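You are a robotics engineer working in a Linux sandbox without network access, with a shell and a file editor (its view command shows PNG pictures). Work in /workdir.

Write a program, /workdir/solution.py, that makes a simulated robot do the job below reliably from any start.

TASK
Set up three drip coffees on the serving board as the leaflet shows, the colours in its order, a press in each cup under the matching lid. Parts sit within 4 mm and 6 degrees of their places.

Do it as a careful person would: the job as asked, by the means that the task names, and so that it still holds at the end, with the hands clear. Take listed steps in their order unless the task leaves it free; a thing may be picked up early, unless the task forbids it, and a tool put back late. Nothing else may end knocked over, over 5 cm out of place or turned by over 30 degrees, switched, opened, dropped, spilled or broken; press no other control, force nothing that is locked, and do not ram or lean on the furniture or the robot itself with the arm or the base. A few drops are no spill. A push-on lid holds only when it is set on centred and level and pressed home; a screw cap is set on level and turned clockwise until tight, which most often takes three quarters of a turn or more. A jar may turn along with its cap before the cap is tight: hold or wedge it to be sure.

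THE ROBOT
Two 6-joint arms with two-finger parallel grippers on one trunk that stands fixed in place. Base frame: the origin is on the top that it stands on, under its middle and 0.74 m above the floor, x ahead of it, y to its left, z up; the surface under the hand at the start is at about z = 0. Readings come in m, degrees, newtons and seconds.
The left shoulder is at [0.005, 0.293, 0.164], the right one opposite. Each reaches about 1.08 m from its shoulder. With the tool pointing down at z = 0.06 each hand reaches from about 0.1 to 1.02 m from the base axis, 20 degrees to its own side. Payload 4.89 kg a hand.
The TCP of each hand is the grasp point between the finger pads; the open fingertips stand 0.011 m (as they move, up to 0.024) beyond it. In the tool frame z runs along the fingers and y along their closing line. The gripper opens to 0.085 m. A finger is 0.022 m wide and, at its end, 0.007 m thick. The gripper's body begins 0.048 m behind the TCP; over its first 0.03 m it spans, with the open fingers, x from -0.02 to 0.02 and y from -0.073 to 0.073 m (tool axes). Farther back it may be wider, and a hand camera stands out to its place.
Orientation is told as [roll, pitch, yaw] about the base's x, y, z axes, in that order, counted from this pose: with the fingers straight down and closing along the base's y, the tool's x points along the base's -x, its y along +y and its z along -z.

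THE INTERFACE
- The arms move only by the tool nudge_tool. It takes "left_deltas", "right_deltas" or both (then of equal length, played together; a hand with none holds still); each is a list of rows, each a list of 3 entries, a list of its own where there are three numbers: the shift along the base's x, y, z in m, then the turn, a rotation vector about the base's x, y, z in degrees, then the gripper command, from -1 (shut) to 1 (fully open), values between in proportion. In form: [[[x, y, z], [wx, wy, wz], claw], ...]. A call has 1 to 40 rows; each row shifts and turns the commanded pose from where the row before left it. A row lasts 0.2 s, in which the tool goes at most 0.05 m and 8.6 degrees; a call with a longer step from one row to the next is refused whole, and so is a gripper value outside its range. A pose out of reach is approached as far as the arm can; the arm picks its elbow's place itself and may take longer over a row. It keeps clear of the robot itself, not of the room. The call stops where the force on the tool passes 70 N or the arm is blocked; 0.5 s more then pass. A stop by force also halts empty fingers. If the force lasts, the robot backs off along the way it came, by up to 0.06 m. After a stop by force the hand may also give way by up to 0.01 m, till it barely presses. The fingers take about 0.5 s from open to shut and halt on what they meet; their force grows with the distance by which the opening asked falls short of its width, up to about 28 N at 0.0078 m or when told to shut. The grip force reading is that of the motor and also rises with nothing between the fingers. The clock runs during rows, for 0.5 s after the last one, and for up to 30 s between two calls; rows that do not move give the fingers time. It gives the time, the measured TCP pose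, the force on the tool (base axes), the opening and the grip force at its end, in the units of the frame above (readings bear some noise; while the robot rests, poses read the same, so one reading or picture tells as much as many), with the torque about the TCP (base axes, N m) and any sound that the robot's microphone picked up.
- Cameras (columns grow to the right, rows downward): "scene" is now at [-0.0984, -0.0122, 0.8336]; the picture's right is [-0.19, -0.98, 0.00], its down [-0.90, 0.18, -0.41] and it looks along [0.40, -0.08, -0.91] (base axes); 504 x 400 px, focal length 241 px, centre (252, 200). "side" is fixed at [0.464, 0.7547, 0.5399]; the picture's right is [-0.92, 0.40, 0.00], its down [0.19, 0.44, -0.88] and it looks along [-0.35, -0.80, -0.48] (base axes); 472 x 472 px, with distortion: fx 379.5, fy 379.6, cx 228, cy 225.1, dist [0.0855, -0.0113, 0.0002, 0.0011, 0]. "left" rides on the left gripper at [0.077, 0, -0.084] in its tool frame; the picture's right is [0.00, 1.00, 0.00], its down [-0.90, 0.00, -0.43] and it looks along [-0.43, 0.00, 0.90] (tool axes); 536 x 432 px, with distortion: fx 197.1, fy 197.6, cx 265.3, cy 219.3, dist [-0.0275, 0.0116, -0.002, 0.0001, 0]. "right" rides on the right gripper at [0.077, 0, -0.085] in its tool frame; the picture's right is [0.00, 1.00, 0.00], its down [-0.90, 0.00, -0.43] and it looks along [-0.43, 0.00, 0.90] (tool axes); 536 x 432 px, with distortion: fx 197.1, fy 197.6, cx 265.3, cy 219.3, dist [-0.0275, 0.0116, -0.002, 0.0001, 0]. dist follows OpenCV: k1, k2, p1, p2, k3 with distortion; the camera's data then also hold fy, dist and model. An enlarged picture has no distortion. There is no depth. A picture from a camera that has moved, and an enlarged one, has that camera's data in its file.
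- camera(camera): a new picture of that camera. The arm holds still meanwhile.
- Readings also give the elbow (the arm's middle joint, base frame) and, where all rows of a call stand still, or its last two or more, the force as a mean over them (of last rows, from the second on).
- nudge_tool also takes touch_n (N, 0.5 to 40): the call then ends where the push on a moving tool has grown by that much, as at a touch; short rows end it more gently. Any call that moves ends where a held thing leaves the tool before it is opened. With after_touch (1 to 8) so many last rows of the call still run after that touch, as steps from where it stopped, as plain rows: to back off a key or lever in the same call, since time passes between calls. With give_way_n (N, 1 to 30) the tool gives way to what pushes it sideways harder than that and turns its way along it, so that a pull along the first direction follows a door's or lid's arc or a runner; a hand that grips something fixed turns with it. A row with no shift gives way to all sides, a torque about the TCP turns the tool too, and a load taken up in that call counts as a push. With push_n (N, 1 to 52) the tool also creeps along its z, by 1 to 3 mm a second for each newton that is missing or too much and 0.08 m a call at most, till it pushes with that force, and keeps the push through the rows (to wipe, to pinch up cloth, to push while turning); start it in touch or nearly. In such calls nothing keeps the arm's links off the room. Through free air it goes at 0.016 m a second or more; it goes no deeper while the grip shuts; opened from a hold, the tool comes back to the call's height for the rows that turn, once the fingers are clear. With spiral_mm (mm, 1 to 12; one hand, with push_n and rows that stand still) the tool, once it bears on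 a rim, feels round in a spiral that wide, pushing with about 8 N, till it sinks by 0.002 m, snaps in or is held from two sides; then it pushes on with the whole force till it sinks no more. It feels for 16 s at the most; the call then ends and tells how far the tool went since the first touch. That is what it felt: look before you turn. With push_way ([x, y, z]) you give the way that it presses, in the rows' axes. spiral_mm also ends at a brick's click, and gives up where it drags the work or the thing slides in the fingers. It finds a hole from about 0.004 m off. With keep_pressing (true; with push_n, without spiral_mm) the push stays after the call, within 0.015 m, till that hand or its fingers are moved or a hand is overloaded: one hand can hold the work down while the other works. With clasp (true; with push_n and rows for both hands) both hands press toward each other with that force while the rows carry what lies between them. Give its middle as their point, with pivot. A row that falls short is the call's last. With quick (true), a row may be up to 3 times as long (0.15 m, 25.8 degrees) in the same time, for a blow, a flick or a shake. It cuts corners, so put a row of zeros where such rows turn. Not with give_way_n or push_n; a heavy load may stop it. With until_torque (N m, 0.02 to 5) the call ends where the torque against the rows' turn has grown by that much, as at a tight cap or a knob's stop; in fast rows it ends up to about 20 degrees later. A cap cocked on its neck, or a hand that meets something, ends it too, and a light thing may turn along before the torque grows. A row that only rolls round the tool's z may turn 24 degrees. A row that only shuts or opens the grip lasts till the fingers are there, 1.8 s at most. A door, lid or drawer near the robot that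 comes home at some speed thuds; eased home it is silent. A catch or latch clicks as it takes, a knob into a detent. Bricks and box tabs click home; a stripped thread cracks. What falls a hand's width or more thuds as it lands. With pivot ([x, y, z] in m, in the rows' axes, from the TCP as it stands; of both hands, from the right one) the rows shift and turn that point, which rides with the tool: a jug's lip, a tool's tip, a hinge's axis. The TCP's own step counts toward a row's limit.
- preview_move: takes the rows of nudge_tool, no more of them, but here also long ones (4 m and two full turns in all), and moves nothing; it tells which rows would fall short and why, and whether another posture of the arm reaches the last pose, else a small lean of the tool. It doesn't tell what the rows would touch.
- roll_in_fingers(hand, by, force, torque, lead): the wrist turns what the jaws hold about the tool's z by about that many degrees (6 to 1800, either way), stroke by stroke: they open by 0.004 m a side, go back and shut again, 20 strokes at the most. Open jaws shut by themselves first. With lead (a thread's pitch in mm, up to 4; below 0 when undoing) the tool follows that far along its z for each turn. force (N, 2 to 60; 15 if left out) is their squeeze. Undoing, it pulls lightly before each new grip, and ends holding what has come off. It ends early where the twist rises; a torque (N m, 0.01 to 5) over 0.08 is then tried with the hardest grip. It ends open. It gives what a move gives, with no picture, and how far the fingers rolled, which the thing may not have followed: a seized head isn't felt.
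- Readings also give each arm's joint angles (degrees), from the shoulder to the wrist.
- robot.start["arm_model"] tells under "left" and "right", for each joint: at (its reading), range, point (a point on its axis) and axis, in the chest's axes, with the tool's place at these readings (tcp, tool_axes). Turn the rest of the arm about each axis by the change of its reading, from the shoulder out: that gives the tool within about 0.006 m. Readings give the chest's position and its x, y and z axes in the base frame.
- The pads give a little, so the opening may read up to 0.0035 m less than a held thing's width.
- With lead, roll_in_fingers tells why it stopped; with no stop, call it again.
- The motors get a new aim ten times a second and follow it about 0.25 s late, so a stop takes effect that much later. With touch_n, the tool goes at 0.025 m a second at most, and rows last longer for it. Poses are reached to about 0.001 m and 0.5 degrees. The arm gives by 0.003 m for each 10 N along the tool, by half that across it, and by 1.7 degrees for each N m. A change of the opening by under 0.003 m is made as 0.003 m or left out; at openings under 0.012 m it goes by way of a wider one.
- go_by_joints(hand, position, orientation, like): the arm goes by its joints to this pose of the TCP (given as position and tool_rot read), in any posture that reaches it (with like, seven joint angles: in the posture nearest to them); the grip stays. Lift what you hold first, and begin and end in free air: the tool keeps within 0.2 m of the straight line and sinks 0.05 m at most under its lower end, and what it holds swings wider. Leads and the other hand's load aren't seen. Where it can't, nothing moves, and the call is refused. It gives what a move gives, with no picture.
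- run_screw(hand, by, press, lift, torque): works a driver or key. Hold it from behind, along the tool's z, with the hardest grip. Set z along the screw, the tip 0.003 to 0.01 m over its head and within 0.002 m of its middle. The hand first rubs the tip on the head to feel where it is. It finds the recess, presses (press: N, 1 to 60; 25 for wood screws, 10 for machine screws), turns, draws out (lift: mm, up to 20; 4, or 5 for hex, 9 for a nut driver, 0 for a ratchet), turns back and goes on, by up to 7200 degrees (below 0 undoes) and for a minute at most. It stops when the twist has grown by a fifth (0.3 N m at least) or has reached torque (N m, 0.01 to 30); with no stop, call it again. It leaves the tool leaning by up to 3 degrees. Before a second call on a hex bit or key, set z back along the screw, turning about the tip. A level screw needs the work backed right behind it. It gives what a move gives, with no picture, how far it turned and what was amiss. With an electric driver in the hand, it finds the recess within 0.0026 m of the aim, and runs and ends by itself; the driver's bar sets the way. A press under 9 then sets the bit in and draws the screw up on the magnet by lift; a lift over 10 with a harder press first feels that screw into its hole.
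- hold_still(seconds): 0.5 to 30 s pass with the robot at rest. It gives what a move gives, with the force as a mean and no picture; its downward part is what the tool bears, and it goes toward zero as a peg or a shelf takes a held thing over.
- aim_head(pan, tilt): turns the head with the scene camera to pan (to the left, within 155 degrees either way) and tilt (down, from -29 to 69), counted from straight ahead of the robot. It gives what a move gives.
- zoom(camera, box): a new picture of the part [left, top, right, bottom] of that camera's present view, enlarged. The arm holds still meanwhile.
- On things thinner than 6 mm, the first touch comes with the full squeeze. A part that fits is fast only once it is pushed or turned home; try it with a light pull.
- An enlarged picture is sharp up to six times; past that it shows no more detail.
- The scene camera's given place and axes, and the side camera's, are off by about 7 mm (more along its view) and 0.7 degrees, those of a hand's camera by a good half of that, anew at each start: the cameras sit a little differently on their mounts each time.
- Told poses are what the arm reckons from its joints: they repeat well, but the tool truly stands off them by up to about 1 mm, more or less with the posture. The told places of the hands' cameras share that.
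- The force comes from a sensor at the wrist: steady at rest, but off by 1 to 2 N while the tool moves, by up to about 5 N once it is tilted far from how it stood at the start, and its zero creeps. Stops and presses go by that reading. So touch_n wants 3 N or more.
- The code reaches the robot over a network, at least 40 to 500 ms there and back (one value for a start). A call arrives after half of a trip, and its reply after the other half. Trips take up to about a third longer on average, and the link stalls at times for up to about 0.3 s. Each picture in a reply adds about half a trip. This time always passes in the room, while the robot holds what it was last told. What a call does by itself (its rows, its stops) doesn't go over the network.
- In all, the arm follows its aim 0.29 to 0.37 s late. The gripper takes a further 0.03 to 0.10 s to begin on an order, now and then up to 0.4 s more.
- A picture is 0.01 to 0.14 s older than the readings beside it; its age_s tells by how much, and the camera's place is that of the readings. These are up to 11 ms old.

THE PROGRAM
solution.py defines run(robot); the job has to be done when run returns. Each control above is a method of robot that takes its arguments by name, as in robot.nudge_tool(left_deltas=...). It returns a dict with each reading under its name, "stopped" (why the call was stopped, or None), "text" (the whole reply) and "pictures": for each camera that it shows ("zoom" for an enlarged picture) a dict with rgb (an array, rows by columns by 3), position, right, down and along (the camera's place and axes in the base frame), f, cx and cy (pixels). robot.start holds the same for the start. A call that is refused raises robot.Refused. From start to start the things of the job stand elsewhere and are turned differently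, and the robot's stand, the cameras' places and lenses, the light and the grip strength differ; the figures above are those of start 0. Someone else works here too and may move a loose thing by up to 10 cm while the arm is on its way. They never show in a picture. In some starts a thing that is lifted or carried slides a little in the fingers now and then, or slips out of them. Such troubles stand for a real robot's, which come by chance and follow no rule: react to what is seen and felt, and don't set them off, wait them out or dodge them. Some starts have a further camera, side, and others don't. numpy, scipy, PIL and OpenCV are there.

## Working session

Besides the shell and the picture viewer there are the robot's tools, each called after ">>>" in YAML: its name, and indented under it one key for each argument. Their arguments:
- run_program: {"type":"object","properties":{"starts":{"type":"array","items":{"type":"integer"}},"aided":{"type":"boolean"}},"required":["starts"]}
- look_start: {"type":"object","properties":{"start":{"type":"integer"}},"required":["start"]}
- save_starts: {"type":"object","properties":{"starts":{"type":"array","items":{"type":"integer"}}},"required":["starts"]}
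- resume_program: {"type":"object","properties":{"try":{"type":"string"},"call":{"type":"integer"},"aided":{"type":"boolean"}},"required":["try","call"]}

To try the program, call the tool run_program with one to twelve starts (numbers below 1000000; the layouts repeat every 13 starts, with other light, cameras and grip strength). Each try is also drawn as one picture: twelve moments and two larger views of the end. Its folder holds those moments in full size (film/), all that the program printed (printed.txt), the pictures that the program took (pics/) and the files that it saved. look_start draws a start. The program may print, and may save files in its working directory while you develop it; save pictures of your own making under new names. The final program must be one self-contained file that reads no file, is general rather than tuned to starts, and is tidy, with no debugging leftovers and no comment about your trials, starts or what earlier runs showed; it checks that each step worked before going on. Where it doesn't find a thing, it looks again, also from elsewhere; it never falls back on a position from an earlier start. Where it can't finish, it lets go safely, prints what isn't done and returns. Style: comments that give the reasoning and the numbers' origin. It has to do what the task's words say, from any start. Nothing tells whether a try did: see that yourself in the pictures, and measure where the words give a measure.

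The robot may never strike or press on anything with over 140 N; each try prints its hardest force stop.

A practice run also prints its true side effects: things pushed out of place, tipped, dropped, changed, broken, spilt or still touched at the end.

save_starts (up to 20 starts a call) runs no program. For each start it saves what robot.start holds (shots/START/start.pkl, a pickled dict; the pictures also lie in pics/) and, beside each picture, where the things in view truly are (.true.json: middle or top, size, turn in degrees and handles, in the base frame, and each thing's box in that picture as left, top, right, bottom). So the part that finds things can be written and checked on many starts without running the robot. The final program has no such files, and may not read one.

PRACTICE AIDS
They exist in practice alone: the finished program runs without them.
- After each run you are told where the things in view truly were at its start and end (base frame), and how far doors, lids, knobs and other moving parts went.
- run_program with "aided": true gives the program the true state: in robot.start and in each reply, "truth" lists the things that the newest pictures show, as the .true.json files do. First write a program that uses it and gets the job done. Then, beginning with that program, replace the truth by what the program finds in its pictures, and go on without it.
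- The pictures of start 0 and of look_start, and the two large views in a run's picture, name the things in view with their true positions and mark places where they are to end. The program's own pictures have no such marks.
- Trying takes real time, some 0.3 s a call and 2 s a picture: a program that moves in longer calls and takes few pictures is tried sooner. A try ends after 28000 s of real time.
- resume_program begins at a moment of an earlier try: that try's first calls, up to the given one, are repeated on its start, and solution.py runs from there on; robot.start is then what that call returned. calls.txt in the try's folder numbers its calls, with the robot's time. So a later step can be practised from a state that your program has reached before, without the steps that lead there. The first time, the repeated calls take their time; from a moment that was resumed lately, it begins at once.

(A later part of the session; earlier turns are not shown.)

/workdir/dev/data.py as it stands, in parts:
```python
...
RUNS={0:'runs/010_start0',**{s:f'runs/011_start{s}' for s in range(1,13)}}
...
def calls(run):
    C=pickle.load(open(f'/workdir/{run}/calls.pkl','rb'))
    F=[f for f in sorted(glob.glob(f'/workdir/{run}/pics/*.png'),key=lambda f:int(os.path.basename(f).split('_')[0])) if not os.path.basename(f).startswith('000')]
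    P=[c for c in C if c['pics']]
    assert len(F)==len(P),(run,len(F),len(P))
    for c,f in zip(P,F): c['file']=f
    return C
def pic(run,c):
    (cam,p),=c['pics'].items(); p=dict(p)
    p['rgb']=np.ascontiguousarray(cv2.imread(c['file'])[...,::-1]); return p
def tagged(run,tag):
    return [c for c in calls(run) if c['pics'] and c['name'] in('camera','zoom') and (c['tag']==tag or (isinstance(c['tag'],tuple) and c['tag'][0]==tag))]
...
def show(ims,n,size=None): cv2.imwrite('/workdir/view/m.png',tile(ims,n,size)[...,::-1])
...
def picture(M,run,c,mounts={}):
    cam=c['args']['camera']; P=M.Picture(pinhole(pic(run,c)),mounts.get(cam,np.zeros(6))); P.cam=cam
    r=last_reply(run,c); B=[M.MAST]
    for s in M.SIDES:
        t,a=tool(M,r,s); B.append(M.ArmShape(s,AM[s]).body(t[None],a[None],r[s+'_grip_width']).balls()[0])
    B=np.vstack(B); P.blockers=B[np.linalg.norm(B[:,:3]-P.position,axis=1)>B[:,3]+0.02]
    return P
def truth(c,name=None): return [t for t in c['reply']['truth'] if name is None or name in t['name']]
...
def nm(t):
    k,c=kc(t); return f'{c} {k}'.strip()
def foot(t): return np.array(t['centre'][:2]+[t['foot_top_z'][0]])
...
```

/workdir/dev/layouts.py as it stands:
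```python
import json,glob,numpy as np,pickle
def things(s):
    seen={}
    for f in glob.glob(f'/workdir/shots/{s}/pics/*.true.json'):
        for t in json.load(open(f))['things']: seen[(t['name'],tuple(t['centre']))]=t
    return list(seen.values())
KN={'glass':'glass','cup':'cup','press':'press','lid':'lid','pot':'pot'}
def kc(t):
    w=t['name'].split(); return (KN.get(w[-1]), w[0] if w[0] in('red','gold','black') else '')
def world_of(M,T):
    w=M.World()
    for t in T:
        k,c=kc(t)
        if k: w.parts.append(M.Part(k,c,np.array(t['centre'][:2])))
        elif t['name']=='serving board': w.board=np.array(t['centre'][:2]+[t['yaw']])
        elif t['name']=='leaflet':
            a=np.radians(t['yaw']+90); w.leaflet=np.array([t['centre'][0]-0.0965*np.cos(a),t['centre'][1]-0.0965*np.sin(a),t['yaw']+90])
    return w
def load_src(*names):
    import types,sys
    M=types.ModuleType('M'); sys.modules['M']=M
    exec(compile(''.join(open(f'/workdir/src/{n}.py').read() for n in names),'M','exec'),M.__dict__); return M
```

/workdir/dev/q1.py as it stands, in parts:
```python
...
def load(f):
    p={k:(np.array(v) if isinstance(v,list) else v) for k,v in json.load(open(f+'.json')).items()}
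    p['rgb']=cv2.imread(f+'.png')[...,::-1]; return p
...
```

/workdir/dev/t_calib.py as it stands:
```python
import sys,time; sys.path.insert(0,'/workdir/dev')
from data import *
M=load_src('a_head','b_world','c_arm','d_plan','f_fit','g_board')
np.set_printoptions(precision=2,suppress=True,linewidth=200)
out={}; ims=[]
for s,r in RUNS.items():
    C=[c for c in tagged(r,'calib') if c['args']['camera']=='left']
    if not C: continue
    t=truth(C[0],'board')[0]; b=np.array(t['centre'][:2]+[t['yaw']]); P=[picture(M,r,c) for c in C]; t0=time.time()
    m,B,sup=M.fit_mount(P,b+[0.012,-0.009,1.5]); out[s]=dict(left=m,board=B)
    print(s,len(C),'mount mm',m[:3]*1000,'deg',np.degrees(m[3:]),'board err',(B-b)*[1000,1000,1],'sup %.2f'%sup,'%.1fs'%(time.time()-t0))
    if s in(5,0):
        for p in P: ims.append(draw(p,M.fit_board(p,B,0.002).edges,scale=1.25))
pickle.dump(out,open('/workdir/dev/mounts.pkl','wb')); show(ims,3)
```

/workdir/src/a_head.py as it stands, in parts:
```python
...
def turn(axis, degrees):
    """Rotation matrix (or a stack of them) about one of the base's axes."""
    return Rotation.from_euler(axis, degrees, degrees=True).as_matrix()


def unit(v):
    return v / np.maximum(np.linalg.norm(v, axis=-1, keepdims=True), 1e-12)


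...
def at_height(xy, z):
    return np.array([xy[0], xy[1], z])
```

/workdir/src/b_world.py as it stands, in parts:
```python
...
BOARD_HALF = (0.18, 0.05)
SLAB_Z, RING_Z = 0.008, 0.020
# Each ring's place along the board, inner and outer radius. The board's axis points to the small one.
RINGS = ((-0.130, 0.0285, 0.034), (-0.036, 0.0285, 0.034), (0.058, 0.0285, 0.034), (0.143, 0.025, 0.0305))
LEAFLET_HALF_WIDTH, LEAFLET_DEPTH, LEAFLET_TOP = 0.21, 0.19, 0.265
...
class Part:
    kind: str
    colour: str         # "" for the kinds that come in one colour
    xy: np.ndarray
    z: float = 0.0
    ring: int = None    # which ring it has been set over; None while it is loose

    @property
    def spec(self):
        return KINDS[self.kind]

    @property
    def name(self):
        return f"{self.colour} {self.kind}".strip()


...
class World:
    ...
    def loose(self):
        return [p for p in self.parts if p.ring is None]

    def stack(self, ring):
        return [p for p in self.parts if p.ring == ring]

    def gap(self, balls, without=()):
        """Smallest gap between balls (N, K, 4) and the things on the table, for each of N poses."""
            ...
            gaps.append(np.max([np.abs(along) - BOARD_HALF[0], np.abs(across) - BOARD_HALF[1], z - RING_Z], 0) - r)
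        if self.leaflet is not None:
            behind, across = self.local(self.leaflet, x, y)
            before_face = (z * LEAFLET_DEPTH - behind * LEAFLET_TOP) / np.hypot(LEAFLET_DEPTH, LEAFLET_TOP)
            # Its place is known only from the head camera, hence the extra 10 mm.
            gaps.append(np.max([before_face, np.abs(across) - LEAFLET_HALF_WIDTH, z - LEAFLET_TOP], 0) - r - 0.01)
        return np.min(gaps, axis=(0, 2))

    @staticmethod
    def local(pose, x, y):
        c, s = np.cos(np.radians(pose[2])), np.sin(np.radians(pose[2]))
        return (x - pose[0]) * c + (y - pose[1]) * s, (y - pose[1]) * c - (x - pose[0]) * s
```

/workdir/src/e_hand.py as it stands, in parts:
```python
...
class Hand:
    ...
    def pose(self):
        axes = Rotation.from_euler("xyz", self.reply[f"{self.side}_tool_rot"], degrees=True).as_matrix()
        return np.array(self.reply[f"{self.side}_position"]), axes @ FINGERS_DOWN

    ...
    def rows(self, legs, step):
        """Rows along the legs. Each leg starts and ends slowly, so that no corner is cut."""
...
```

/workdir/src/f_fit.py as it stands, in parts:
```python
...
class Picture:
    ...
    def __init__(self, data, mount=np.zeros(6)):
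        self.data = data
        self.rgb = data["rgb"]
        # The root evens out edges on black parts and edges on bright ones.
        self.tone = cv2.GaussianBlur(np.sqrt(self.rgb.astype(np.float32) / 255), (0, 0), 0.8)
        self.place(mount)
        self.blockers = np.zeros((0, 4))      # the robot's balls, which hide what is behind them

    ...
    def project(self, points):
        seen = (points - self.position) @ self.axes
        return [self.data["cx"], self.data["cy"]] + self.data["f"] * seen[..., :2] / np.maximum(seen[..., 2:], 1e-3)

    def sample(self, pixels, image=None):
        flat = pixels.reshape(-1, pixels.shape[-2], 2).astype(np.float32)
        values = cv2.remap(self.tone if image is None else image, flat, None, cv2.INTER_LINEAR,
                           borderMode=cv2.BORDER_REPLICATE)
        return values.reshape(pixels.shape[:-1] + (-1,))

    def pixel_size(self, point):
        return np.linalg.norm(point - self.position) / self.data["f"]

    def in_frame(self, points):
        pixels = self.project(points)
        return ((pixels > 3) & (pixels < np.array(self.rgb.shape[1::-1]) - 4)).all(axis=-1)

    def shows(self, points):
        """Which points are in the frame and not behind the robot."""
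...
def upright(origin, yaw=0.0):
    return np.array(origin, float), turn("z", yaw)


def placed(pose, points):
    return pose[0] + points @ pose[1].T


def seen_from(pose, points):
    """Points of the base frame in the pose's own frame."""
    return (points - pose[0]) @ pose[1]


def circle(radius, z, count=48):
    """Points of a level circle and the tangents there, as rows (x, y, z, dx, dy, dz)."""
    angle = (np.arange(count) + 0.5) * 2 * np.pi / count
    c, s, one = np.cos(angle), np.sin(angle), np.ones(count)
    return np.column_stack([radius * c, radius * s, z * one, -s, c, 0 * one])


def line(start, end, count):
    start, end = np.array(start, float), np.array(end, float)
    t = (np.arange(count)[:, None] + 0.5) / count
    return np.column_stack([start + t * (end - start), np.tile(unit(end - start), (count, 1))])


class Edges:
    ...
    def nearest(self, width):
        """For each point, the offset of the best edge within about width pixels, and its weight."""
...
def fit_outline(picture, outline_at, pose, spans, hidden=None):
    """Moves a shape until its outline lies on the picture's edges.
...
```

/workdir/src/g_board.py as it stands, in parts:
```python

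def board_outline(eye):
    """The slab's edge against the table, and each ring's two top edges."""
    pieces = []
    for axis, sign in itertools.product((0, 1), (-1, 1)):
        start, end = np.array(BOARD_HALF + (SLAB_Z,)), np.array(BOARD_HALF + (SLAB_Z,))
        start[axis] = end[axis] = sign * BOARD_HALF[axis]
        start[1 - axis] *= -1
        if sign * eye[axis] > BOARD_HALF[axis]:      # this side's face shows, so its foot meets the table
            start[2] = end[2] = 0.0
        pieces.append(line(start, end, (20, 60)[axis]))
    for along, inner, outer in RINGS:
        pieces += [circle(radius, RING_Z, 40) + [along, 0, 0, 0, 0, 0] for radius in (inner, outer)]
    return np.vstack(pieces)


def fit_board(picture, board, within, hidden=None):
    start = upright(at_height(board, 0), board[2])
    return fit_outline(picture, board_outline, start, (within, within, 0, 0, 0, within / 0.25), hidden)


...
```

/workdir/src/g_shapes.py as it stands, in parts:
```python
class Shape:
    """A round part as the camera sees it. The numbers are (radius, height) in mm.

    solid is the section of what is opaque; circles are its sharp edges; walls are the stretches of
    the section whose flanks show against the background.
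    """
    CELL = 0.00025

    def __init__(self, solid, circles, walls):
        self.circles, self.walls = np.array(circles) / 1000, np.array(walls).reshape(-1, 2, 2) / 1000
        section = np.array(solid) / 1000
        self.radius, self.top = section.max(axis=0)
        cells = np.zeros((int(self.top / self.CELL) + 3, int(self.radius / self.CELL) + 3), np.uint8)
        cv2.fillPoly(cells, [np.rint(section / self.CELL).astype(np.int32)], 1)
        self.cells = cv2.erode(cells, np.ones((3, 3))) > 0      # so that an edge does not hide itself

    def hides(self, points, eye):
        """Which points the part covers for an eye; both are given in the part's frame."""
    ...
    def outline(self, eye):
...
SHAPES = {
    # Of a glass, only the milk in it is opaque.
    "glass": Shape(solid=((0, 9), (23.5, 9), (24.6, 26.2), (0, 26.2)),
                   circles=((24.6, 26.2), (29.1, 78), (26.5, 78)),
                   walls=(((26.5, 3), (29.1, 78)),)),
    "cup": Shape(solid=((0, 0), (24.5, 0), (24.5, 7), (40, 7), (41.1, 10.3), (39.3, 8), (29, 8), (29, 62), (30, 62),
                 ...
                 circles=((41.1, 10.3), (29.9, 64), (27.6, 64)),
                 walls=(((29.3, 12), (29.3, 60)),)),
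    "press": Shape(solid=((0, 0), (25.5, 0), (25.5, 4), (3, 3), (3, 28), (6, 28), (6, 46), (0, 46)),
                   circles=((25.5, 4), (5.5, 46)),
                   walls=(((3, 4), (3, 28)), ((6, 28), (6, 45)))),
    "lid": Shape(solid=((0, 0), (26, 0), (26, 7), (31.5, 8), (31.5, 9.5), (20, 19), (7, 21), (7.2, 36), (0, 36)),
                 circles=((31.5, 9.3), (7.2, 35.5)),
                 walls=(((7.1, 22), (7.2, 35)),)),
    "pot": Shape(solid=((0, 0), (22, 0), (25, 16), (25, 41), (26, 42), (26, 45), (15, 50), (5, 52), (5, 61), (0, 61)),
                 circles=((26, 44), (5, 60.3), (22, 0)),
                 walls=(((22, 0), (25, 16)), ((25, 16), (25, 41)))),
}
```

```bash
cd /workdir && python3 - <<'EOF'
s=open('src/b_world.py').read()
s=s.replace("SLAB_Z, RING_Z = 0.008, 0.020","SLAB_Z, RING_Z = 0.0065, 0.020")
s=s.replace("((-0.130, 0.0285, 0.034), (-0.036, 0.0285, 0.034), (0.058, 0.0285, 0.034), (0.143, 0.025, 0.0305))","((-0.130, 0.0294, 0.0345), (-0.036, 0.0294, 0.0345), (0.058, 0.0294, 0.0345), (0.142, 0.0256, 0.031))")
open('src/b_world.py','w').write(s)
s=open('src/g_shapes.py').read()
s=s.replace("""    the section whose flanks show against the background.
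""","""    the section whose flanks show against the background. The circles in telling are the ones that
    it is searched by, and those in face are where its colour is read.
""")
s=s.replace("def __init__(self, solid, circles, walls):","def __init__(self, solid, circles, walls, telling, face):")
s=s.replace("        section = np.array(solid) / 1000\n","""        self.telling = self.circles[:telling]
        self.face = np.vstack([circle(r / 1000, z / 1000, 2 * r + 9)[:, :3] for r, z in face])
        section = np.array(solid) / 1000
""")
s=s.replace("walls=(((26.5, 3), (29.1, 78)),)),","walls=(((26.5, 3), (29.1, 78)),),\n                   telling=1, face=((9, 26.5), (15, 26.5), (20, 26.5))),")
s=s.replace("walls=(((29.3, 12), (29.3, 60)),)),","walls=(((29.3, 12), (29.3, 60)),),\n                 telling=2, face=((33, 9), (36, 9))),")
s=s.replace("((6, 28), (6, 45)))),","((6, 28), (6, 45))),\n                   telling=1, face=((10, 4), (15, 4), (20, 4))),")
s=s.replace("walls=(((7.1, 22), (7.2, 35)),)),","walls=(((7.1, 22), (7.2, 35)),),\n                 telling=1, face=((15, 21), (23, 17), (27, 14))),")
s=s.replace("((25, 16), (25, 41)))),","((25, 16), (25, 41))),\n                 telling=1, face=((10, 52), (15, 51), (20, 49))),")
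open('src/g_shapes.py','w').write(s)
EOF
python3 dev/t_calib.py | cut -c1-140
cat > src/h_find.py <<'EOF'


# ---------------------------------------------------------------------------------------------
# Finding things without a guess of where they are
# ---------------------------------------------------------------------------------------------

TABLE_AREA = ((-0.16, 0.72), (-0.86, 0.86))     # x and y: all that either hand could reach on the table


class TableView:
    """A picture redrawn as from straight above, where level circles are true circles."""

    def __init__(self, picture, cell):
        self.picture, self.cell = picture, cell
        coarse = np.stack(np.meshgrid(*(np.arange(*span, 0.02) for span in TABLE_AREA), [0.02], indexing="ij"), -1)
        seen = coarse[self.usable(coarse)][:, :2]
        low, high = (seen.min(0) - 0.03, seen.max(0) + 0.03) if len(seen) else (np.zeros(2), np.full(2, 0.1))
        self.xy = np.stack(np.meshgrid(*map(np.arange, low, high, (cell, cell)), indexing="ij"), -1)

    def usable(self, points):
        """In the frame, and seen at no more than 60 degrees from straight above."""
        return self.picture.in_frame(points) & (unit(self.picture.position - points)[..., 2] > 0.5)

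    def directions(self, z):
        """Edge directions in the level at z, as the cosine and sine of twice their normal's angle.

        Doubling the angle makes it the same whichever side of the edge is the brighter one.
        """
        points = np.dstack([self.xy, np.full(self.xy.shape[:2], z)])
        sharpness = self.cell / self.picture.pixel_size(points[self.usable(points)].mean(axis=0))
        tone = cv2.GaussianBlur(self.picture.tone, (0, 0), max(0.4 * sharpness, 0.3))
        dx, dy = np.gradient(self.picture.sample(self.picture.project(points), tone), axis=(0, 1))
        xx, yy, xy = (cv2.GaussianBlur((a * b).sum(axis=2), (0, 0), 0.7) for a, b in ((dx, dx), (dy, dy), (dx, dy)))
        scale = self.usable(points) / (xx + yy + (EDGE_CONTRAST / 2) ** 2)
        return (xx - yy) * scale, 2 * xy * scale

    def match(self, directions, outline):
        """For each place of an outline, how well the edges run along it: from -1 to 1."""
        cells = np.rint(outline[:, :2] / self.cell).astype(int)
        half = np.abs(cells).max(axis=0)
        tx, ty = outline[:, 3], outline[:, 4]
        total = 0
        for field_, weights in zip(directions, (ty * ty - tx * tx, -2 * tx * ty)):
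            kernel = np.zeros(2 * half + 1, np.float32)
            np.add.at(kernel, tuple((cells + half).T), weights / len(outline))
            total = total + cv2.filter2D(field_.astype(np.float32), -1, kernel, borderType=cv2.BORDER_CONSTANT)
        return total


def tints(picture, kind, pose):
    """How a part's face differs from the table round it, so that light and colour cast drop out.

    All are logarithms: of brightness, of red over blue, of red over green, of the face's spread.
    """
    shape, eye = SHAPES[kind], seen_from(pose, picture.position)

    def colours(points):
        points = placed(pose, points[~shape.hides(points, eye)])
        points = points[picture.shows(points)]
        return np.log(picture.sample(picture.project(points)[None], picture.rgb)[0] + 4.0) if len(points) > 9 else None

    face = colours(shape.face)
    around = colours(np.vstack([circle(r, -pose[0][2])[:, :3] for r in (0.05, 0.065, 0.08)]))
    if face is None or around is None:
        return np.full(4, np.nan)
    # Of all that is near, the table is the bluest but for the black parts.
    blueness = around[:, 2] - around[:, 0] + 0.3 * around[:, 1]
    red, green, blue = np.median(face, axis=0) - np.median(around[blueness >= np.percentile(blueness, 60)], axis=0)
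    return np.array([green, red - blue, red - green, np.median(face[:, 1]) - np.percentile(face[:, 1], 8)])


def candidates(picture):
    """Fits of each kind of part, wherever its telling circles show."""
    view = TableView(picture, 0.0015)
    found = []
    for kind, shape in SHAPES.items():
        match = np.mean([view.match(view.directions(z), circle(r, z, 120)) for r, z in shape.telling], axis=0)
        peaks = (match == ndimage.maximum_filter(match, 15)) & (match > 0.35)
        for k in np.argsort(-match[peaks])[:12]:
            start = upright(at_height(view.xy[peaks][k], 0))
            fit = fit_outline(picture, shape.outline, start, (0.004, 0.004, 0, 0, 0, 0))
            found.append((kind, fit, match[peaks][k]))
    return found
EOF
cat > dev/t_cand.py <<'EOF'
import sys,time; sys.path.insert(0,'/workdir/dev')
from data import *
from layouts import things
from multiprocessing import Pool
cv2.setNumThreads(1)
M=load_src('a_head','b_world','c_arm','d_plan','f_fit','g_board','g_shapes','h_find')
mounts=pickle.load(open('/workdir/dev/mounts.pkl','rb'))
def work(s):
    r=RUNS[s]; out=[]; t0=time.time(); C=tagged(r,'tile')+tagged(r,'calib')+tagged(r,'hover')+tagged(r,'near')[::2]
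    for c in C:
        P=picture(M,r,c,mounts.get(s,{})); tol=0.03 if P.cam=='scene' else 0.014; T=[t for t in truth(c) if kc(t)[0]]; rows=[]
        for kind,f,m in M.candidates(P):
            same=[t for t in T if kc(t)[0]==kind and foot(t)[2]<0.003 and t['tilt']<3 and np.linalg.norm(foot(t)[:2]-f.xy)<tol]
            near=min(T,key=lambda t:np.linalg.norm(foot(t)[:2]-f.xy),default=None)
            rows.append(dict(s=s,n=c['n'],cam=P.cam,tag=c['tag'],kind=kind,xy=f.xy,sup=f.support,share=f.share_seen,m=m,tint=M.tints(P,kind,f.pose),px=P.pixel_size(f.pose[0]),true=nm(same[0]) if same else None,near=near and (nm(near),foot(near)[2],np.linalg.norm(foot(near)[:2]-f.xy))))
        vis=[]
        for t in T:
            if foot(t)[2]<0.003 and t['tilt']<3:
                o=M.SHAPES[kc(t)[0]].outline(P.position-foot(t))[:,:3]+foot(t)
                vis.append((nm(t),foot(t),P.shows(o).mean(),M.unit(P.position-foot(t))[2],P.pixel_size(foot(t))))
        out.append(dict(s=s,n=c['n'],cam=P.cam,rows=rows,vis=vis))
    print(s,len(C),round((time.time()-t0)/max(len(C),1),2),end='; ',flush=True); return out
with Pool(2) as p: R=sum(p.map(work,[s for s in RUNS if s!=6],1),[])
pickle.dump(R,open('/workdir/dev/cand.pkl','wb'))
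EOF
OMP_NUM_THREADS=1 OPENBLAS_NUM_THREADS=1 python3 dev/t_cand.py
```

```text
0 3 mount mm [ 3.1  -1.94 -3.  ] deg [-0.04  0.09  0.03] board err [ 0.75 -0.29 -0.4 ] sup 0.87 0.3s
1 3 mount mm [-0.31  4.77  3.43] deg [-0.2  -0.03  0.08] board err [0.56 0.78 0.02] sup 0.77 0.3s
2 1 mount mm [-0.   -0.42  0.89] deg [-0.17  0.24  0.1 ] board err [ 0.34  6.46 -0.15] sup 0.87 0.1s
3 3 mount mm [-0.55 -2.17  5.3 ] deg [-0.36  0.24  0.19] board err [0.18 0.29 0.46] sup 0.81 0.3s
4 3 mount mm [-0.88 -3.05 -5.04] deg [-0.46  0.29  0.17] board err [-0.69 -0.82  0.06] sup 0.84 0.3s
5 3 mount mm [ 0.6   1.84 -2.76] deg [ 0.66  0.14 -0.03] board err [ 0.48 -0.56 -0.17] sup 0.87 0.3s
7 3 mount mm [ 1.22  7.62 -6.63] deg [ 0.09 -0.15 -0.01] board err [0.18 0.93 0.51] sup 0.82 0.3s
8 3 mount mm [ 0.64 -0.88  9.14] deg [-0.07  0.36  0.11] board err [ 0.18 -0.39 -0.06] sup 0.87 0.3s
9 3 mount mm [ 2.75 -3.82 -4.73] deg [-0.23  0.2   0.09] board err [ 1.08  0.48 -0.25] sup 0.86 0.3s
10 3 mount mm [ 1.47 -0.76  1.03] deg [-0.48 -0.25  0.03] board err [-0.35  0.56  0.11] sup 0.85 0.3s
11 3 mount mm [-1.    1.22 -1.28] deg [-0.1   0.02  0.04] board err [1.09 0.76 0.12] sup 0.85 0.3s
12 3 mount mm [-0.86  1.8   3.23] deg [0.02 0.12 0.28] board err [-0.16  0.64  0.37] sup 0.85 0.3s
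0 32 0.68; 1 33 0.68; 2 19 0.71; 3 35 0.68; 4 32 0.7; 5 30 0.71; 7 32 0.74; 8 33 0.71; 9 32 0.73; 10 32 0.76; 11 32 0.73; 12 33 0.72; 
```

```bash
cd /workdir && cat > dev/t_cand2.py <<'EOF'
import pickle,numpy as np
np.set_printoptions(precision=2,suppress=True,linewidth=200)
R=pickle.load(open('/workdir/dev/cand.pkl','rb')); rows=[r for p in R for r in p['rows']]
for name in sorted({r['true'] for r in rows if r['true']}):
    T=[r for r in rows if r['true']==name and r['share']>0.7 and np.isfinite(r['tint']).all()]
    F=np.array([[r['sup'],r['m'],*r['tint']] for r in T]); q=np.percentile(F,[0,3,50,97,100],axis=0)
    print(f'{name:10s}{len(T):4d}',' | '.join(n+' '+' '.join(f'{v:.2f}' for v in q[:,i]) for i,n in enumerate(['sup','m','L','W','Rd','T'])))
EOF
python3 dev/t_cand2.py
```

```text
black cup   65 sup 0.34 0.61 0.73 0.86 0.90 | m 0.40 0.41 0.79 0.87 0.93 | L -2.23 -2.14 -1.85 -1.14 -0.15 | W -0.04 -0.00 0.21 0.46 0.49 | Rd 0.01 0.04 0.14 0.22 0.23 | T 0.10 0.16 0.33 1.31 1.90
black lid  104 sup 0.63 0.66 0.78 0.83 0.88 | m 0.52 0.66 0.97 0.99 0.99 | L -1.72 -1.66 -1.42 -1.11 -0.91 | W 0.07 0.12 0.18 0.30 0.34 | Rd 0.03 0.08 0.11 0.16 0.19 | T 0.13 0.15 0.33 0.68 0.90
glass      149 sup 0.38 0.52 0.61 0.78 0.87 | m 0.65 0.79 0.92 0.96 0.98 | L 0.08 0.11 0.19 0.27 0.43 | W 0.30 0.36 0.43 0.52 0.56 | Rd 0.12 0.14 0.17 0.20 0.28 | T 0.02 0.02 0.10 0.35 0.37
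gold cup    70 sup 0.27 0.30 0.70 0.85 0.90 | m 0.36 0.37 0.82 0.92 0.93 | L -0.63 -0.49 -0.33 -0.04 0.09 | W 0.01 0.11 1.61 1.92 2.02 | Rd 0.01 0.05 0.44 0.50 0.58 | T 0.05 0.05 0.21 0.60 0.82
gold lid    92 sup 0.51 0.65 0.84 0.92 0.92 | m 0.64 0.74 0.96 0.98 0.98 | L -0.42 -0.36 -0.27 -0.15 -0.11 | W 0.78 0.92 1.27 1.50 1.54 | Rd 0.20 0.24 0.37 0.42 0.42 | T 0.07 0.10 0.18 0.42 1.08
pot        129 sup 0.44 0.45 0.68 0.89 0.95 | m 0.41 0.51 0.97 0.98 0.98 | L 0.15 0.27 0.35 0.41 1.82 | W -0.09 0.14 0.21 0.24 0.25 | Rd -0.06 0.08 0.13 0.15 0.15 | T 0.03 0.04 0.08 0.16 1.59
press      246 sup 0.33 0.54 0.74 0.88 0.91 | m 0.44 0.52 0.78 0.93 0.98 | L -1.12 -0.34 -0.10 0.40 0.49 | W -0.01 0.06 0.29 0.44 1.65 | Rd 0.01 0.07 0.14 0.18 0.44 | T 0.01 0.05 0.16 1.17 1.46
red cup     77 sup 0.29 0.32 0.72 0.81 0.90 | m 0.39 0.40 0.80 0.86 0.93 | L -2.34 -2.18 -1.85 -0.10 -0.09 | W -0.00 0.00 2.03 2.44 2.48 | Rd -0.01 -0.00 1.72 1.99 2.12 | T 0.06 0.10 0.48 1.72 1.81
red lid     93 sup 0.33 0.40 0.80 0.89 0.93 | m 0.38 0.53 0.97 0.99 0.99 | L -1.78 -1.70 -1.42 -1.10 -1.01 | W 1.01 1.20 1.52 1.90 2.02 | Rd 0.89 1.06 1.34 1.61 1.65 | T 0.11 0.18 0.34 0.63 0.75
```

```bash
cd /workdir && cat > dev/t_cand2.py <<'EOF'
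import pickle,numpy as np,sys
sys.path.insert(0,'/workdir/dev')
from layouts import *
np.set_printoptions(precision=2,suppress=True,linewidth=200)
R=pickle.load(open('/workdir/dev/cand.pkl','rb'))
def colour(kind,t):
    L,W,Rd,T=t
    if kind in('cup','lid'):
        if L<-0.8 and W<0.7 and Rd<0.45: return 'black'
        if Rd>0.8 and W>0.8: return 'red'
        if L>-0.75 and W>0.7 and 0.12<Rd<0.7: return 'gold'
    elif kind=='glass' and L>0.0 and 0.28<W<0.8: return ''
    elif kind=='pot' and L>0.15 and 0.05<W<0.32 and T<0.25: return ''
    elif kind=='press' and -0.55<L<0.65 and -0.05<W<0.6: return ''
M=load_src('a_head','b_world')
rows=[]
for p in R:
    w=world_of(M,things(p['s'])); keep=[]
    for r in sorted(p['rows'],key=lambda r:-r['sup']):
        c=colour(r['kind'],r['tint']); a,b=w.local(w.board,*r['xy']); lb,la=w.local(w.leaflet,*r['xy'])
        if c is None or r['share']<0.7 or (abs(a)<0.19 and abs(b)<0.06) or (lb>-0.01 and abs(la)<0.25): continue
        r['name']=(c+' '+r['kind']).strip()
        if r['true'] and any(k['true']==r['true'] and np.linalg.norm(k['xy']-r['xy'])<0.04 for k in keep): continue
        keep.append(r)
    rows+=keep
for k in M.KINDS:
    T=[r for r in rows if r['kind']==k and r['true']==r['name']]; F=[r for r in rows if r['kind']==k and r['true']!=r['name']]
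    print(k,len(T),'true lowest sup',np.sort([r['sup'] for r in T])[:8],'lowest m',np.sort([r['m'] for r in T])[:6])
    for r in sorted(F,key=lambda r:-r['sup'])[:9]: print('    ',r['s'],r['n'],r['cam'],r['name'],'sup %.2f m %.2f'%(r['sup'],r['m']),r['tint'],'px %.1f'%(r['px']*1000),r['near'][0],'%.3f %.3f'%r['near'][1:])
EOF
python3 dev/t_cand2.py
```

```text
glass 151 true lowest sup [0.38 0.49 0.51 0.51 0.51 0.52 0.52 0.53] lowest m [0.65 0.76 0.78 0.78 0.79 0.79]
     3 12 scene glass sup 0.28 m 0.80 [0.01 0.31 0.13 0.26] px 1.3 press 0.000 0.010
     7 9 scene glass sup 0.28 m 0.82 [0.03 0.32 0.14 0.32] px 1.6 press 0.000 0.022
     12 169 left glass sup 0.28 m 0.82 [0.08 0.32 0.15 0.17] px 1.7 press 0.000 0.019
     7 12 scene glass sup 0.28 m 0.81 [0.01 0.34 0.15 0.38] px 1.3 press 0.000 0.022
     0 12 scene glass sup 0.28 m 0.84 [0.03 0.31 0.13 0.24] px 1.3 press 0.000 0.026
     0 9 scene glass sup 0.27 m 0.81 [0.01 0.32 0.13 0.2 ] px 1.5 press 0.000 0.027
     8 138 left glass sup 0.26 m 0.75 [0.15 0.31 0.14 0.24] px 1.7 press 0.000 0.024
     5 47 left glass sup 0.23 m 0.66 [0.   0.31 0.15 0.13] px 2.0 press 0.000 0.017
     8 247 right glass sup 0.17 m 0.61 [0.11 0.53 0.27 1.09] px 1.6 glass 0.008 0.076
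cup 202 true lowest sup [0.53 0.57 0.58 0.6  0.6  0.61 0.61 0.61] lowest m [0.36 0.4  0.4  0.45 0.51 0.54]
     2 78 right gold cup sup 0.57 m 0.69 [-0.49  1.89  0.47  0.26] px 1.9 gold cup 0.000 0.019
     1 165 right red cup sup 0.39 m 0.35 [-1.56  1.27  1.19  0.93] px 1.8 glass 0.008 0.097
     7 161 right red cup sup 0.38 m 0.37 [-1.73  1.5   1.41  0.79] px 1.8 press 0.104 0.090
     7 161 right red cup sup 0.38 m 0.39 [-1.87  1.74  1.53  0.51] px 1.8 press 0.104 0.098
     8 165 right red cup sup 0.35 m 0.40 [-1.5   0.86  1.13  0.74] px 1.8 press 0.104 0.094
     11 151 right red cup sup 0.32 m 0.39 [-1.66  1.47  1.33  0.74] px 1.8 glass 0.008 0.096
     3 160 right red cup sup 0.31 m 0.39 [-1.86  1.5   1.33  0.81] px 1.8 glass 0.008 0.098
     10 102 left black cup sup 0.30 m 0.39 [-1.88  0.4   0.22  0.81] px 0.4 black cup 0.000 0.037
     9 270 left red cup sup 0.30 m 0.36 [-2.21  1.92  1.91  0.41] px 2.2 press 0.104 0.089
press 245 true lowest sup [0.36 0.4  0.43 0.51 0.52 0.52 0.54 0.55] lowest m [0.44 0.46 0.47 0.48 0.49 0.5 ]
     12 21 left press sup 0.66 m 0.95 [0.14 0.36 0.14 0.08] px 2.9 glass 0.000 0.029
     11 27 left press sup 0.64 m 0.93 [0.15 0.43 0.17 0.02] px 1.6 glass 0.000 0.001
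     11 45 left press sup 0.63 m 0.97 [0.16 0.44 0.17 0.02] px 1.7 glass 0.000 0.001
     8 45 left press sup 0.57 m 0.95 [0.44 0.42 0.17 0.02] px 1.6 glass 0.000 0.004
     11 27 left press sup 0.56 m 0.96 [0.24 0.45 0.19 0.03] px 1.7 glass 0.000 0.005
     9 27 left press sup 0.56 m 0.94 [0.18 0.44 0.18 0.02] px 1.7 glass 0.000 0.003
     8 21 left press sup 0.55 m 0.94 [0.16 0.41 0.16 0.04] px 2.2 glass 0.000 0.015
     2 51 left press sup 0.55 m 0.96 [0.19 0.42 0.16 0.02] px 1.6 glass 0.000 0.003
     8 13 scene press sup 0.55 m 0.95 [0.17 0.41 0.15 0.09] px 1.2 glass 0.000 0.016
lid 289 true lowest sup [0.33 0.36 0.37 0.41 0.46 0.47 0.48 0.49] lowest m [0.38 0.52 0.53 0.53 0.54 0.61]
     1 21 left red lid sup 0.72 m 0.94 [-2.19  1.23  1.12  0.47] px 2.1 red cup 0.000 0.029
     1 14 scene black lid sup 0.69 m 0.93 [-2.34  0.3   0.16  0.69] px 1.4 black cup 0.000 0.044
     3 21 left red lid sup 0.68 m 0.94 [-2.24  1.41  1.2   0.98] px 2.1 red cup 0.000 0.034
     5 21 left red lid sup 0.67 m 0.92 [-2.19  1.21  1.04  1.01] px 2.1 red cup 0.000 0.028
     12 27 left gold lid sup 0.66 m 0.49 [-0.28  1.2   0.36  0.08] px 2.9 gold lid 0.000 0.015
     12 21 left red lid sup 0.66 m 0.91 [-2.07  1.38  1.12  0.43] px 2.1 red cup 0.000 0.031
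     10 21 left red lid sup 0.66 m 0.94 [-2.63  1.68  1.53  0.51] px 2.2 red cup 0.000 0.036
     11 14 scene black lid sup 0.65 m 0.90 [-2.14  0.33  0.16  0.64] px 1.4 black cup 0.000 0.049
     7 21 left red lid sup 0.64 m 0.92 [-2.24  1.47  1.33  0.62] px 2.3 red cup 0.000 0.038
pot 126 true lowest sup [0.44 0.44 0.45 0.46 0.46 0.47 0.48 0.49] lowest m [0.41 0.46 0.52 0.54 0.55 0.59]
     1 210 right pot sup 0.47 m 0.95 [0.32 0.19 0.12 0.1 ] px 1.8 pot 0.000 0.016
     10 151 right pot sup 0.44 m 0.48 [0.41 0.21 0.12 0.09] px 2.5 pot 0.000 0.017
     7 24 left pot sup 0.43 m 0.44 [0.4  0.2  0.13 0.14] px 2.2 pot 0.000 0.016
     12 18 left pot sup 0.35 m 0.58 [0.26 0.31 0.12 0.15] px 1.4 glass 0.000 0.011
     2 75 right pot sup 0.33 m 0.84 [0.32 0.09 0.09 0.23] px 2.1 press 0.000 0.021
     9 144 left pot sup 0.29 m 0.43 [0.22 0.16 0.11 0.25] px 2.0 press 0.000 0.046
     0 21 left pot sup 0.29 m 0.71 [0.22 0.15 0.1  0.19] px 2.4 press 0.000 0.043
     1 192 right pot sup 0.26 m 0.38 [0.26 0.19 0.1  0.13] px 2.1 black lid 0.000 0.070
     1 174 right pot sup 0.25 m 0.36 [0.24 0.2  0.11 0.07] px 2.1 black lid 0.000 0.083
```

```bash
cd /workdir && python3 - <<'EOF'
s=open('src/h_find.py').read()
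i=s.index('def tints')
s=s[:i]+'''def colour_of(picture, kind, pose):
    """A part's colour ("" for the kinds that have one), or None if no part of the kind looks so.

    The face is compared with the table round it, so that light and colour cast drop out. The limits
    lie between the ranges that the kinds take up in sample pictures from all three cameras.
    """
    shape, eye = SHAPES[kind], seen_from(pose, picture.position)

    def log_colours(points):
        points = placed(pose, points[~shape.hides(points, eye)])
        points = points[picture.shows(points)]
        return np.log(picture.sample(picture.project(points)[None], picture.rgb)[0] + 4.0) if len(points) > 9 else None

    face = log_colours(shape.face)
    around = log_colours(np.vstack([circle(r, -pose[0][2])[:, :3] for r in (0.05, 0.065, 0.08)]))
    if face is None or around is None:
        return None
    table_like = around[:, 2] - around[:, 0] + 0.3 * around[:, 1]       # bluish and bright
    red, green, blue = np.median(face, axis=0) - np.median(around[table_like >= np.percentile(table_like, 60)], axis=0)
    warmth, redness = red - blue, red - green
    looks = {("glass", ""): green > -0.05 and 0.27 < warmth < 0.8,
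             ("press", ""): -0.6 < green < 0.7 and -0.05 < warmth < 0.65,
             ("pot", ""): green > 0.12 and 0.05 < warmth < 0.32}
    for painted in ("cup", "lid"):
        looks[painted, "black"] = green < -0.7 and warmth < 0.7 and redness < 0.45
        looks[painted, "red"] = redness > 0.75 and warmth > 0.8
        looks[painted, "gold"] = green > -0.8 and warmth > 0.65 and 0.12 < redness < 0.7
    return next((colour for (k, colour), fits in looks.items() if k == kind and fits), None)


# Least support for a find. The order matters: a cup's mouth also passes for a lid, and the milk
# in a glass or the pot's top for a press, but not the other way round.
LEAST_SUPPORT = {"cup": 0.5, "glass": 0.42, "pot": 0.42, "lid": 0.52, "press": 0.5}


def find_parts(picture, world):
    """The loose parts that stand upright in clear view."""
    view = TableView(picture, 0.0015)
    seen = World([p for p in world.parts if p.ring is not None], world.board, world.leaflet)
    for kind, least in LEAST_SUPPORT.items():
        shape = SHAPES[kind]
        match = np.mean([view.match(view.directions(z), circle(r, z, 120)) for r, z in shape.telling], axis=0)
        peaks = (match == ndimage.maximum_filter(match, 15)) & (match > 0.45)
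        for xy in view.xy[peaks][np.argsort(-match[peaks])[:15]]:
            pose = upright(at_height(xy, 0))
            if (seen.gap(np.array([[[*xy, 0.012, 0.0]]]))[0] < 0.005
                    or seen.covers(placed(pose, shape.face), picture.position).mean() > 0.4):
                continue
            fit = fit_outline(picture, shape.outline, pose, (0.004, 0.004, 0, 0, 0, 0),
                              lambda points: seen.covers(points, picture.position))
            colour = colour_of(picture, kind, fit.pose)
            if fit.support > least and fit.share_seen > 0.7 and colour is not None:
                seen.parts.append(Part(kind, colour, fit.xy, doubt=picture.doubt(fit.pose[0])))
    return seen.loose()


def find_board(picture):
    """The place of the board's slab, or None. Which end has the small ring is still open."""
    view = TableView(picture, 0.003)
    directions, slab = view.directions(SLAB_Z), slab_outline(np.zeros(3))
    best, place = 0.45, None
    for yaw in np.arange(0.0, 180.0, 2.0):
        match = view.match(directions, (slab.reshape(-1, 3) @ turn("z", yaw).T).reshape(-1, 6))
        if match.max() > best:
            best, place = match.max(), np.append(view.xy.reshape(-1, 2)[match.argmax()], yaw)
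    return place


def on_leaflet(across, up):
    """Points of the leaflet's face in its own frame, from shares of its width and its height."""
    across, up = np.broadcast_arrays(across, up)
    return np.stack([up * LEAFLET_DEPTH, (1 - 2 * across) * LEAFLET_HALF_WIDTH, up * LEAFLET_TOP], axis=-1)


def find_leaflet(picture):
    """The leaflet's place, or None. It stands behind the parts and faces the robot."""
    corners = on_leaflet([0.0, 0.0, 1.0, 1.0], [0.0, 1.0, 1.0, 0.0])
    outline = np.vstack([line(corners[k - 1], corners[k], 50) for k in range(4)])
    fits = [fit_outline(picture, lambda _eye: outline, upright((x, y, 0)), (0.06, 0.08, 0, 0, 0, 0.25))
            for x in (0.46, 0.55, 0.64) for y in np.arange(-0.36, 0.37, 0.12)]
    fits.sort(key=lambda fit: -fit.support * fit.share_seen)
    # The head camera's own error shows as a tilt and a height, so those are left free at the end.
    fits = [fit_outline(picture, lambda _eye: outline, fit.pose, (0.02, 0.02, 0.015, 0, 0, 0.06)) for fit in fits[:4]]
    best = max(fits, key=lambda fit: fit.support * fit.share_seen)
    return best.pose if best.support * best.share_seen > 0.5 else None
'''
open('src/h_find.py','w').write(s)
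s=open('src/g_board.py').read()
s=s.replace('''def board_outline(eye):
    """The slab's edge against the table, and each ring's two top edges."""
''','''def slab_outline(eye):
    """The slab's edge against the table."""
''').replace('''    for along, inner, outer in RINGS:
        pieces += [circle(radius, RING_Z, 40) + [along, 0, 0, 0, 0, 0] for radius in (inner, outer)]
    return np.vstack(pieces)
''','''    return np.vstack(pieces)


def board_outline(eye):
    rings = [circle(radius, RING_Z, 40) + [along, 0, 0, 0, 0, 0] for along, *radii in RINGS for radius in radii]
    return np.vstack([slab_outline(eye)] + rings)
''')
open('src/g_board.py','w').write(s)
s=open('src/b_world.py').read()
s=s.replace('''    ring: int = None    # which ring it has been set over; None while it is loose
''','''    ring: int = None    # which ring it has been set over; None while it is loose
    doubt: float = 0.0  # how far xy may be off
''')
s=s.replace('''    @staticmethod
    def local''','''    def covers(self, points, eye, without=()):
        """Which points have a part between them and the eye."""
        slope = (eye - points)[:, :2] / np.maximum(eye[2] - points[:, 2:], 1e-3)
        covered = np.zeros(len(points), bool)
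        for part in self.parts:
            for radius, top in part.spec.blocks if part not in without else ():
                low, high = np.maximum(part.z - points[:, 2], 0), part.z + top - points[:, 2]
                apart = part.xy - points[:, :2]
                rise = np.clip((apart * slope).sum(axis=1) / ((slope ** 2).sum(axis=1) + 1e-9), low, high)
                covered |= (high > 0) & (np.linalg.norm(apart - rise[:, None] * slope, axis=1) < radius)
        return covered

    @staticmethod
    def local''')
open('src/b_world.py','w').write(s)
s=open('src/f_fit.py').read()
s=s.replace('''    def in_frame(''','''    def doubt(self, point):
        """How far off a place on the table may be: the camera's own error grows with the distance."""
        return self.error_per_metre * np.linalg.norm(point - self.position)

    def in_frame(''').replace("        self.blockers = np","        self.error_per_metre = 0.02\n        self.blockers = np")
open('src/f_fit.py','w').write(s)
EOF
cat > dev/t_find.py <<'EOF'
import sys,time; sys.path.insert(0,'/workdir/dev')
from data import *
from layouts import things,world_of
from multiprocessing import Pool
cv2.setNumThreads(1); np.set_printoptions(precision=3,suppress=True,linewidth=200)
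M=load_src('a_head','b_world','c_arm','d_plan','f_fit','g_board','g_shapes','h_find')
mounts=pickle.load(open('/workdir/dev/mounts.pkl','rb'))
def work(s):
    r=RUNS[s]; out=[]; C=tagged(r,'tile')+tagged(r,'calib')+tagged(r,'hover')+tagged(r,'near')[::2]; w0=world_of(M,things(s)); ok=0
    for c in C:
        P=picture(M,r,c,mounts.get(s,{})); tol=0.035 if P.cam=='scene' else 0.025; T=[t for t in truth(c) if kc(t)[0]]
        w=M.World([M.Part(*kc(t),foot(t)[:2],foot(t)[2],0) for t in T if foot(t)[2]>0.003],w0.board,w0.leaflet)
        allw=M.World([M.Part(*kc(t),foot(t)[:2],foot(t)[2]) for t in T])
        F=M.find_parts(P,w)
        for p in F:
            t=nearest(c,p.name,M.at_height(p.xy,0))
            if t is None or np.linalg.norm(foot(t)[:2]-p.xy)>tol: out.append(f'FALSE {s} {c["n"]} {P.cam} {p.name} {p.xy} near '+nm(min(T,key=lambda t:np.linalg.norm(foot(t)[:2]-p.xy))))
            else: ok+=1
        for t,q in zip(T,allw.parts):
            if foot(t)[2]<0.003 and t['tilt']<3 and not any(p.name==nm(t) and np.linalg.norm(foot(t)[:2]-p.xy)<tol for p in F):
                o=M.SHAPES[kc(t)[0]].outline(P.position-foot(t))[:,:3]+foot(t)
                if (P.shows(o)&~allw.covers(o,P.position,[q])).mean()>0.9 and M.unit(P.position-foot(t))[2]>0.6:
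                    f=M.fit_outline(P,M.SHAPES[q.kind].outline,M.upright(foot(t)),(tol,tol,0,0,0,0))
                    out.append(f'miss {s} {c["n"]} {P.cam} {nm(t)} px {P.pixel_size(foot(t))*1000:.1f} cos {M.unit(P.position-foot(t))[2]:.2f} sup {f.support:.2f} {M.colour_of(P,q.kind,f.pose)!r}')
    return out,ok
with Pool(2) as p: R=p.map(work,[s for s in RUNS if s!=6],1)
print(sum(r[1] for r in R)); print('\n'.join(sorted(sum([r[0] for r in R],[]))))
EOF
export OMP_NUM_THREADS=1 OPENBLAS_NUM_THREADS=1; python3 dev/t_find.py
```

```text
996
FALSE 1 13 scene glass [ 0.304 -0.245] near press
FALSE 10 151 right pot [ 0.042 -0.112] near press
FALSE 11 154 right black lid [-0.143  0.09 ] near pot
FALSE 11 154 right pot [ 0.057 -0.113] near press
FALSE 12 14 scene red lid [0.453 0.19 ] near red cup
FALSE 5 209 left pot [ 0.354 -0.331] near press
FALSE 5 47 left black lid [-0.124 -0.125] near red lid
FALSE 9 67 right pot [0.06  0.235] near glass
miss 0 100 left black cup px 0.3 cos 1.00 sup 0.72 None
miss 1 13 scene press px 1.2 cos 0.87 sup 0.77 ''
miss 1 174 right red lid px 1.4 cos 0.97 sup 0.53 'red'
miss 1 194 right press px 0.3 cos 0.90 sup 0.41 ''
miss 1 210 right red lid px 1.6 cos 0.89 sup 0.51 'red'
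miss 1 274 right red lid px 1.4 cos 0.96 sup 0.44 'red'
miss 1 276 right red lid px 0.3 cos 0.89 sup 0.40 'red'
miss 10 151 right press px 1.5 cos 0.96 sup 0.85 ''
miss 11 154 right press px 1.5 cos 0.96 sup 0.85 ''
miss 5 209 left press px 1.5 cos 0.96 sup 0.82 ''
miss 7 14 scene glass px 1.2 cos 0.87 sup 0.50 ''
miss 9 75 right glass px 0.3 cos 0.93 sup 0.37 ''
```

```bash
cd /workdir && python3 - <<'EOF'
import sys; sys.path.insert(0,'/workdir/dev')
from data import *
ims=[]
for s,n in ((1,274),(1,276),(1,194),(9,75),(11,154),(5,47),(12,14),(9,67)):
    c=[c for c in calls(RUNS[s]) if c['n']==n][0]; ims.append(pic(RUNS[s],c)['rgb'])
show(ims,4,480)
EOF
```

```text
(no output)
```

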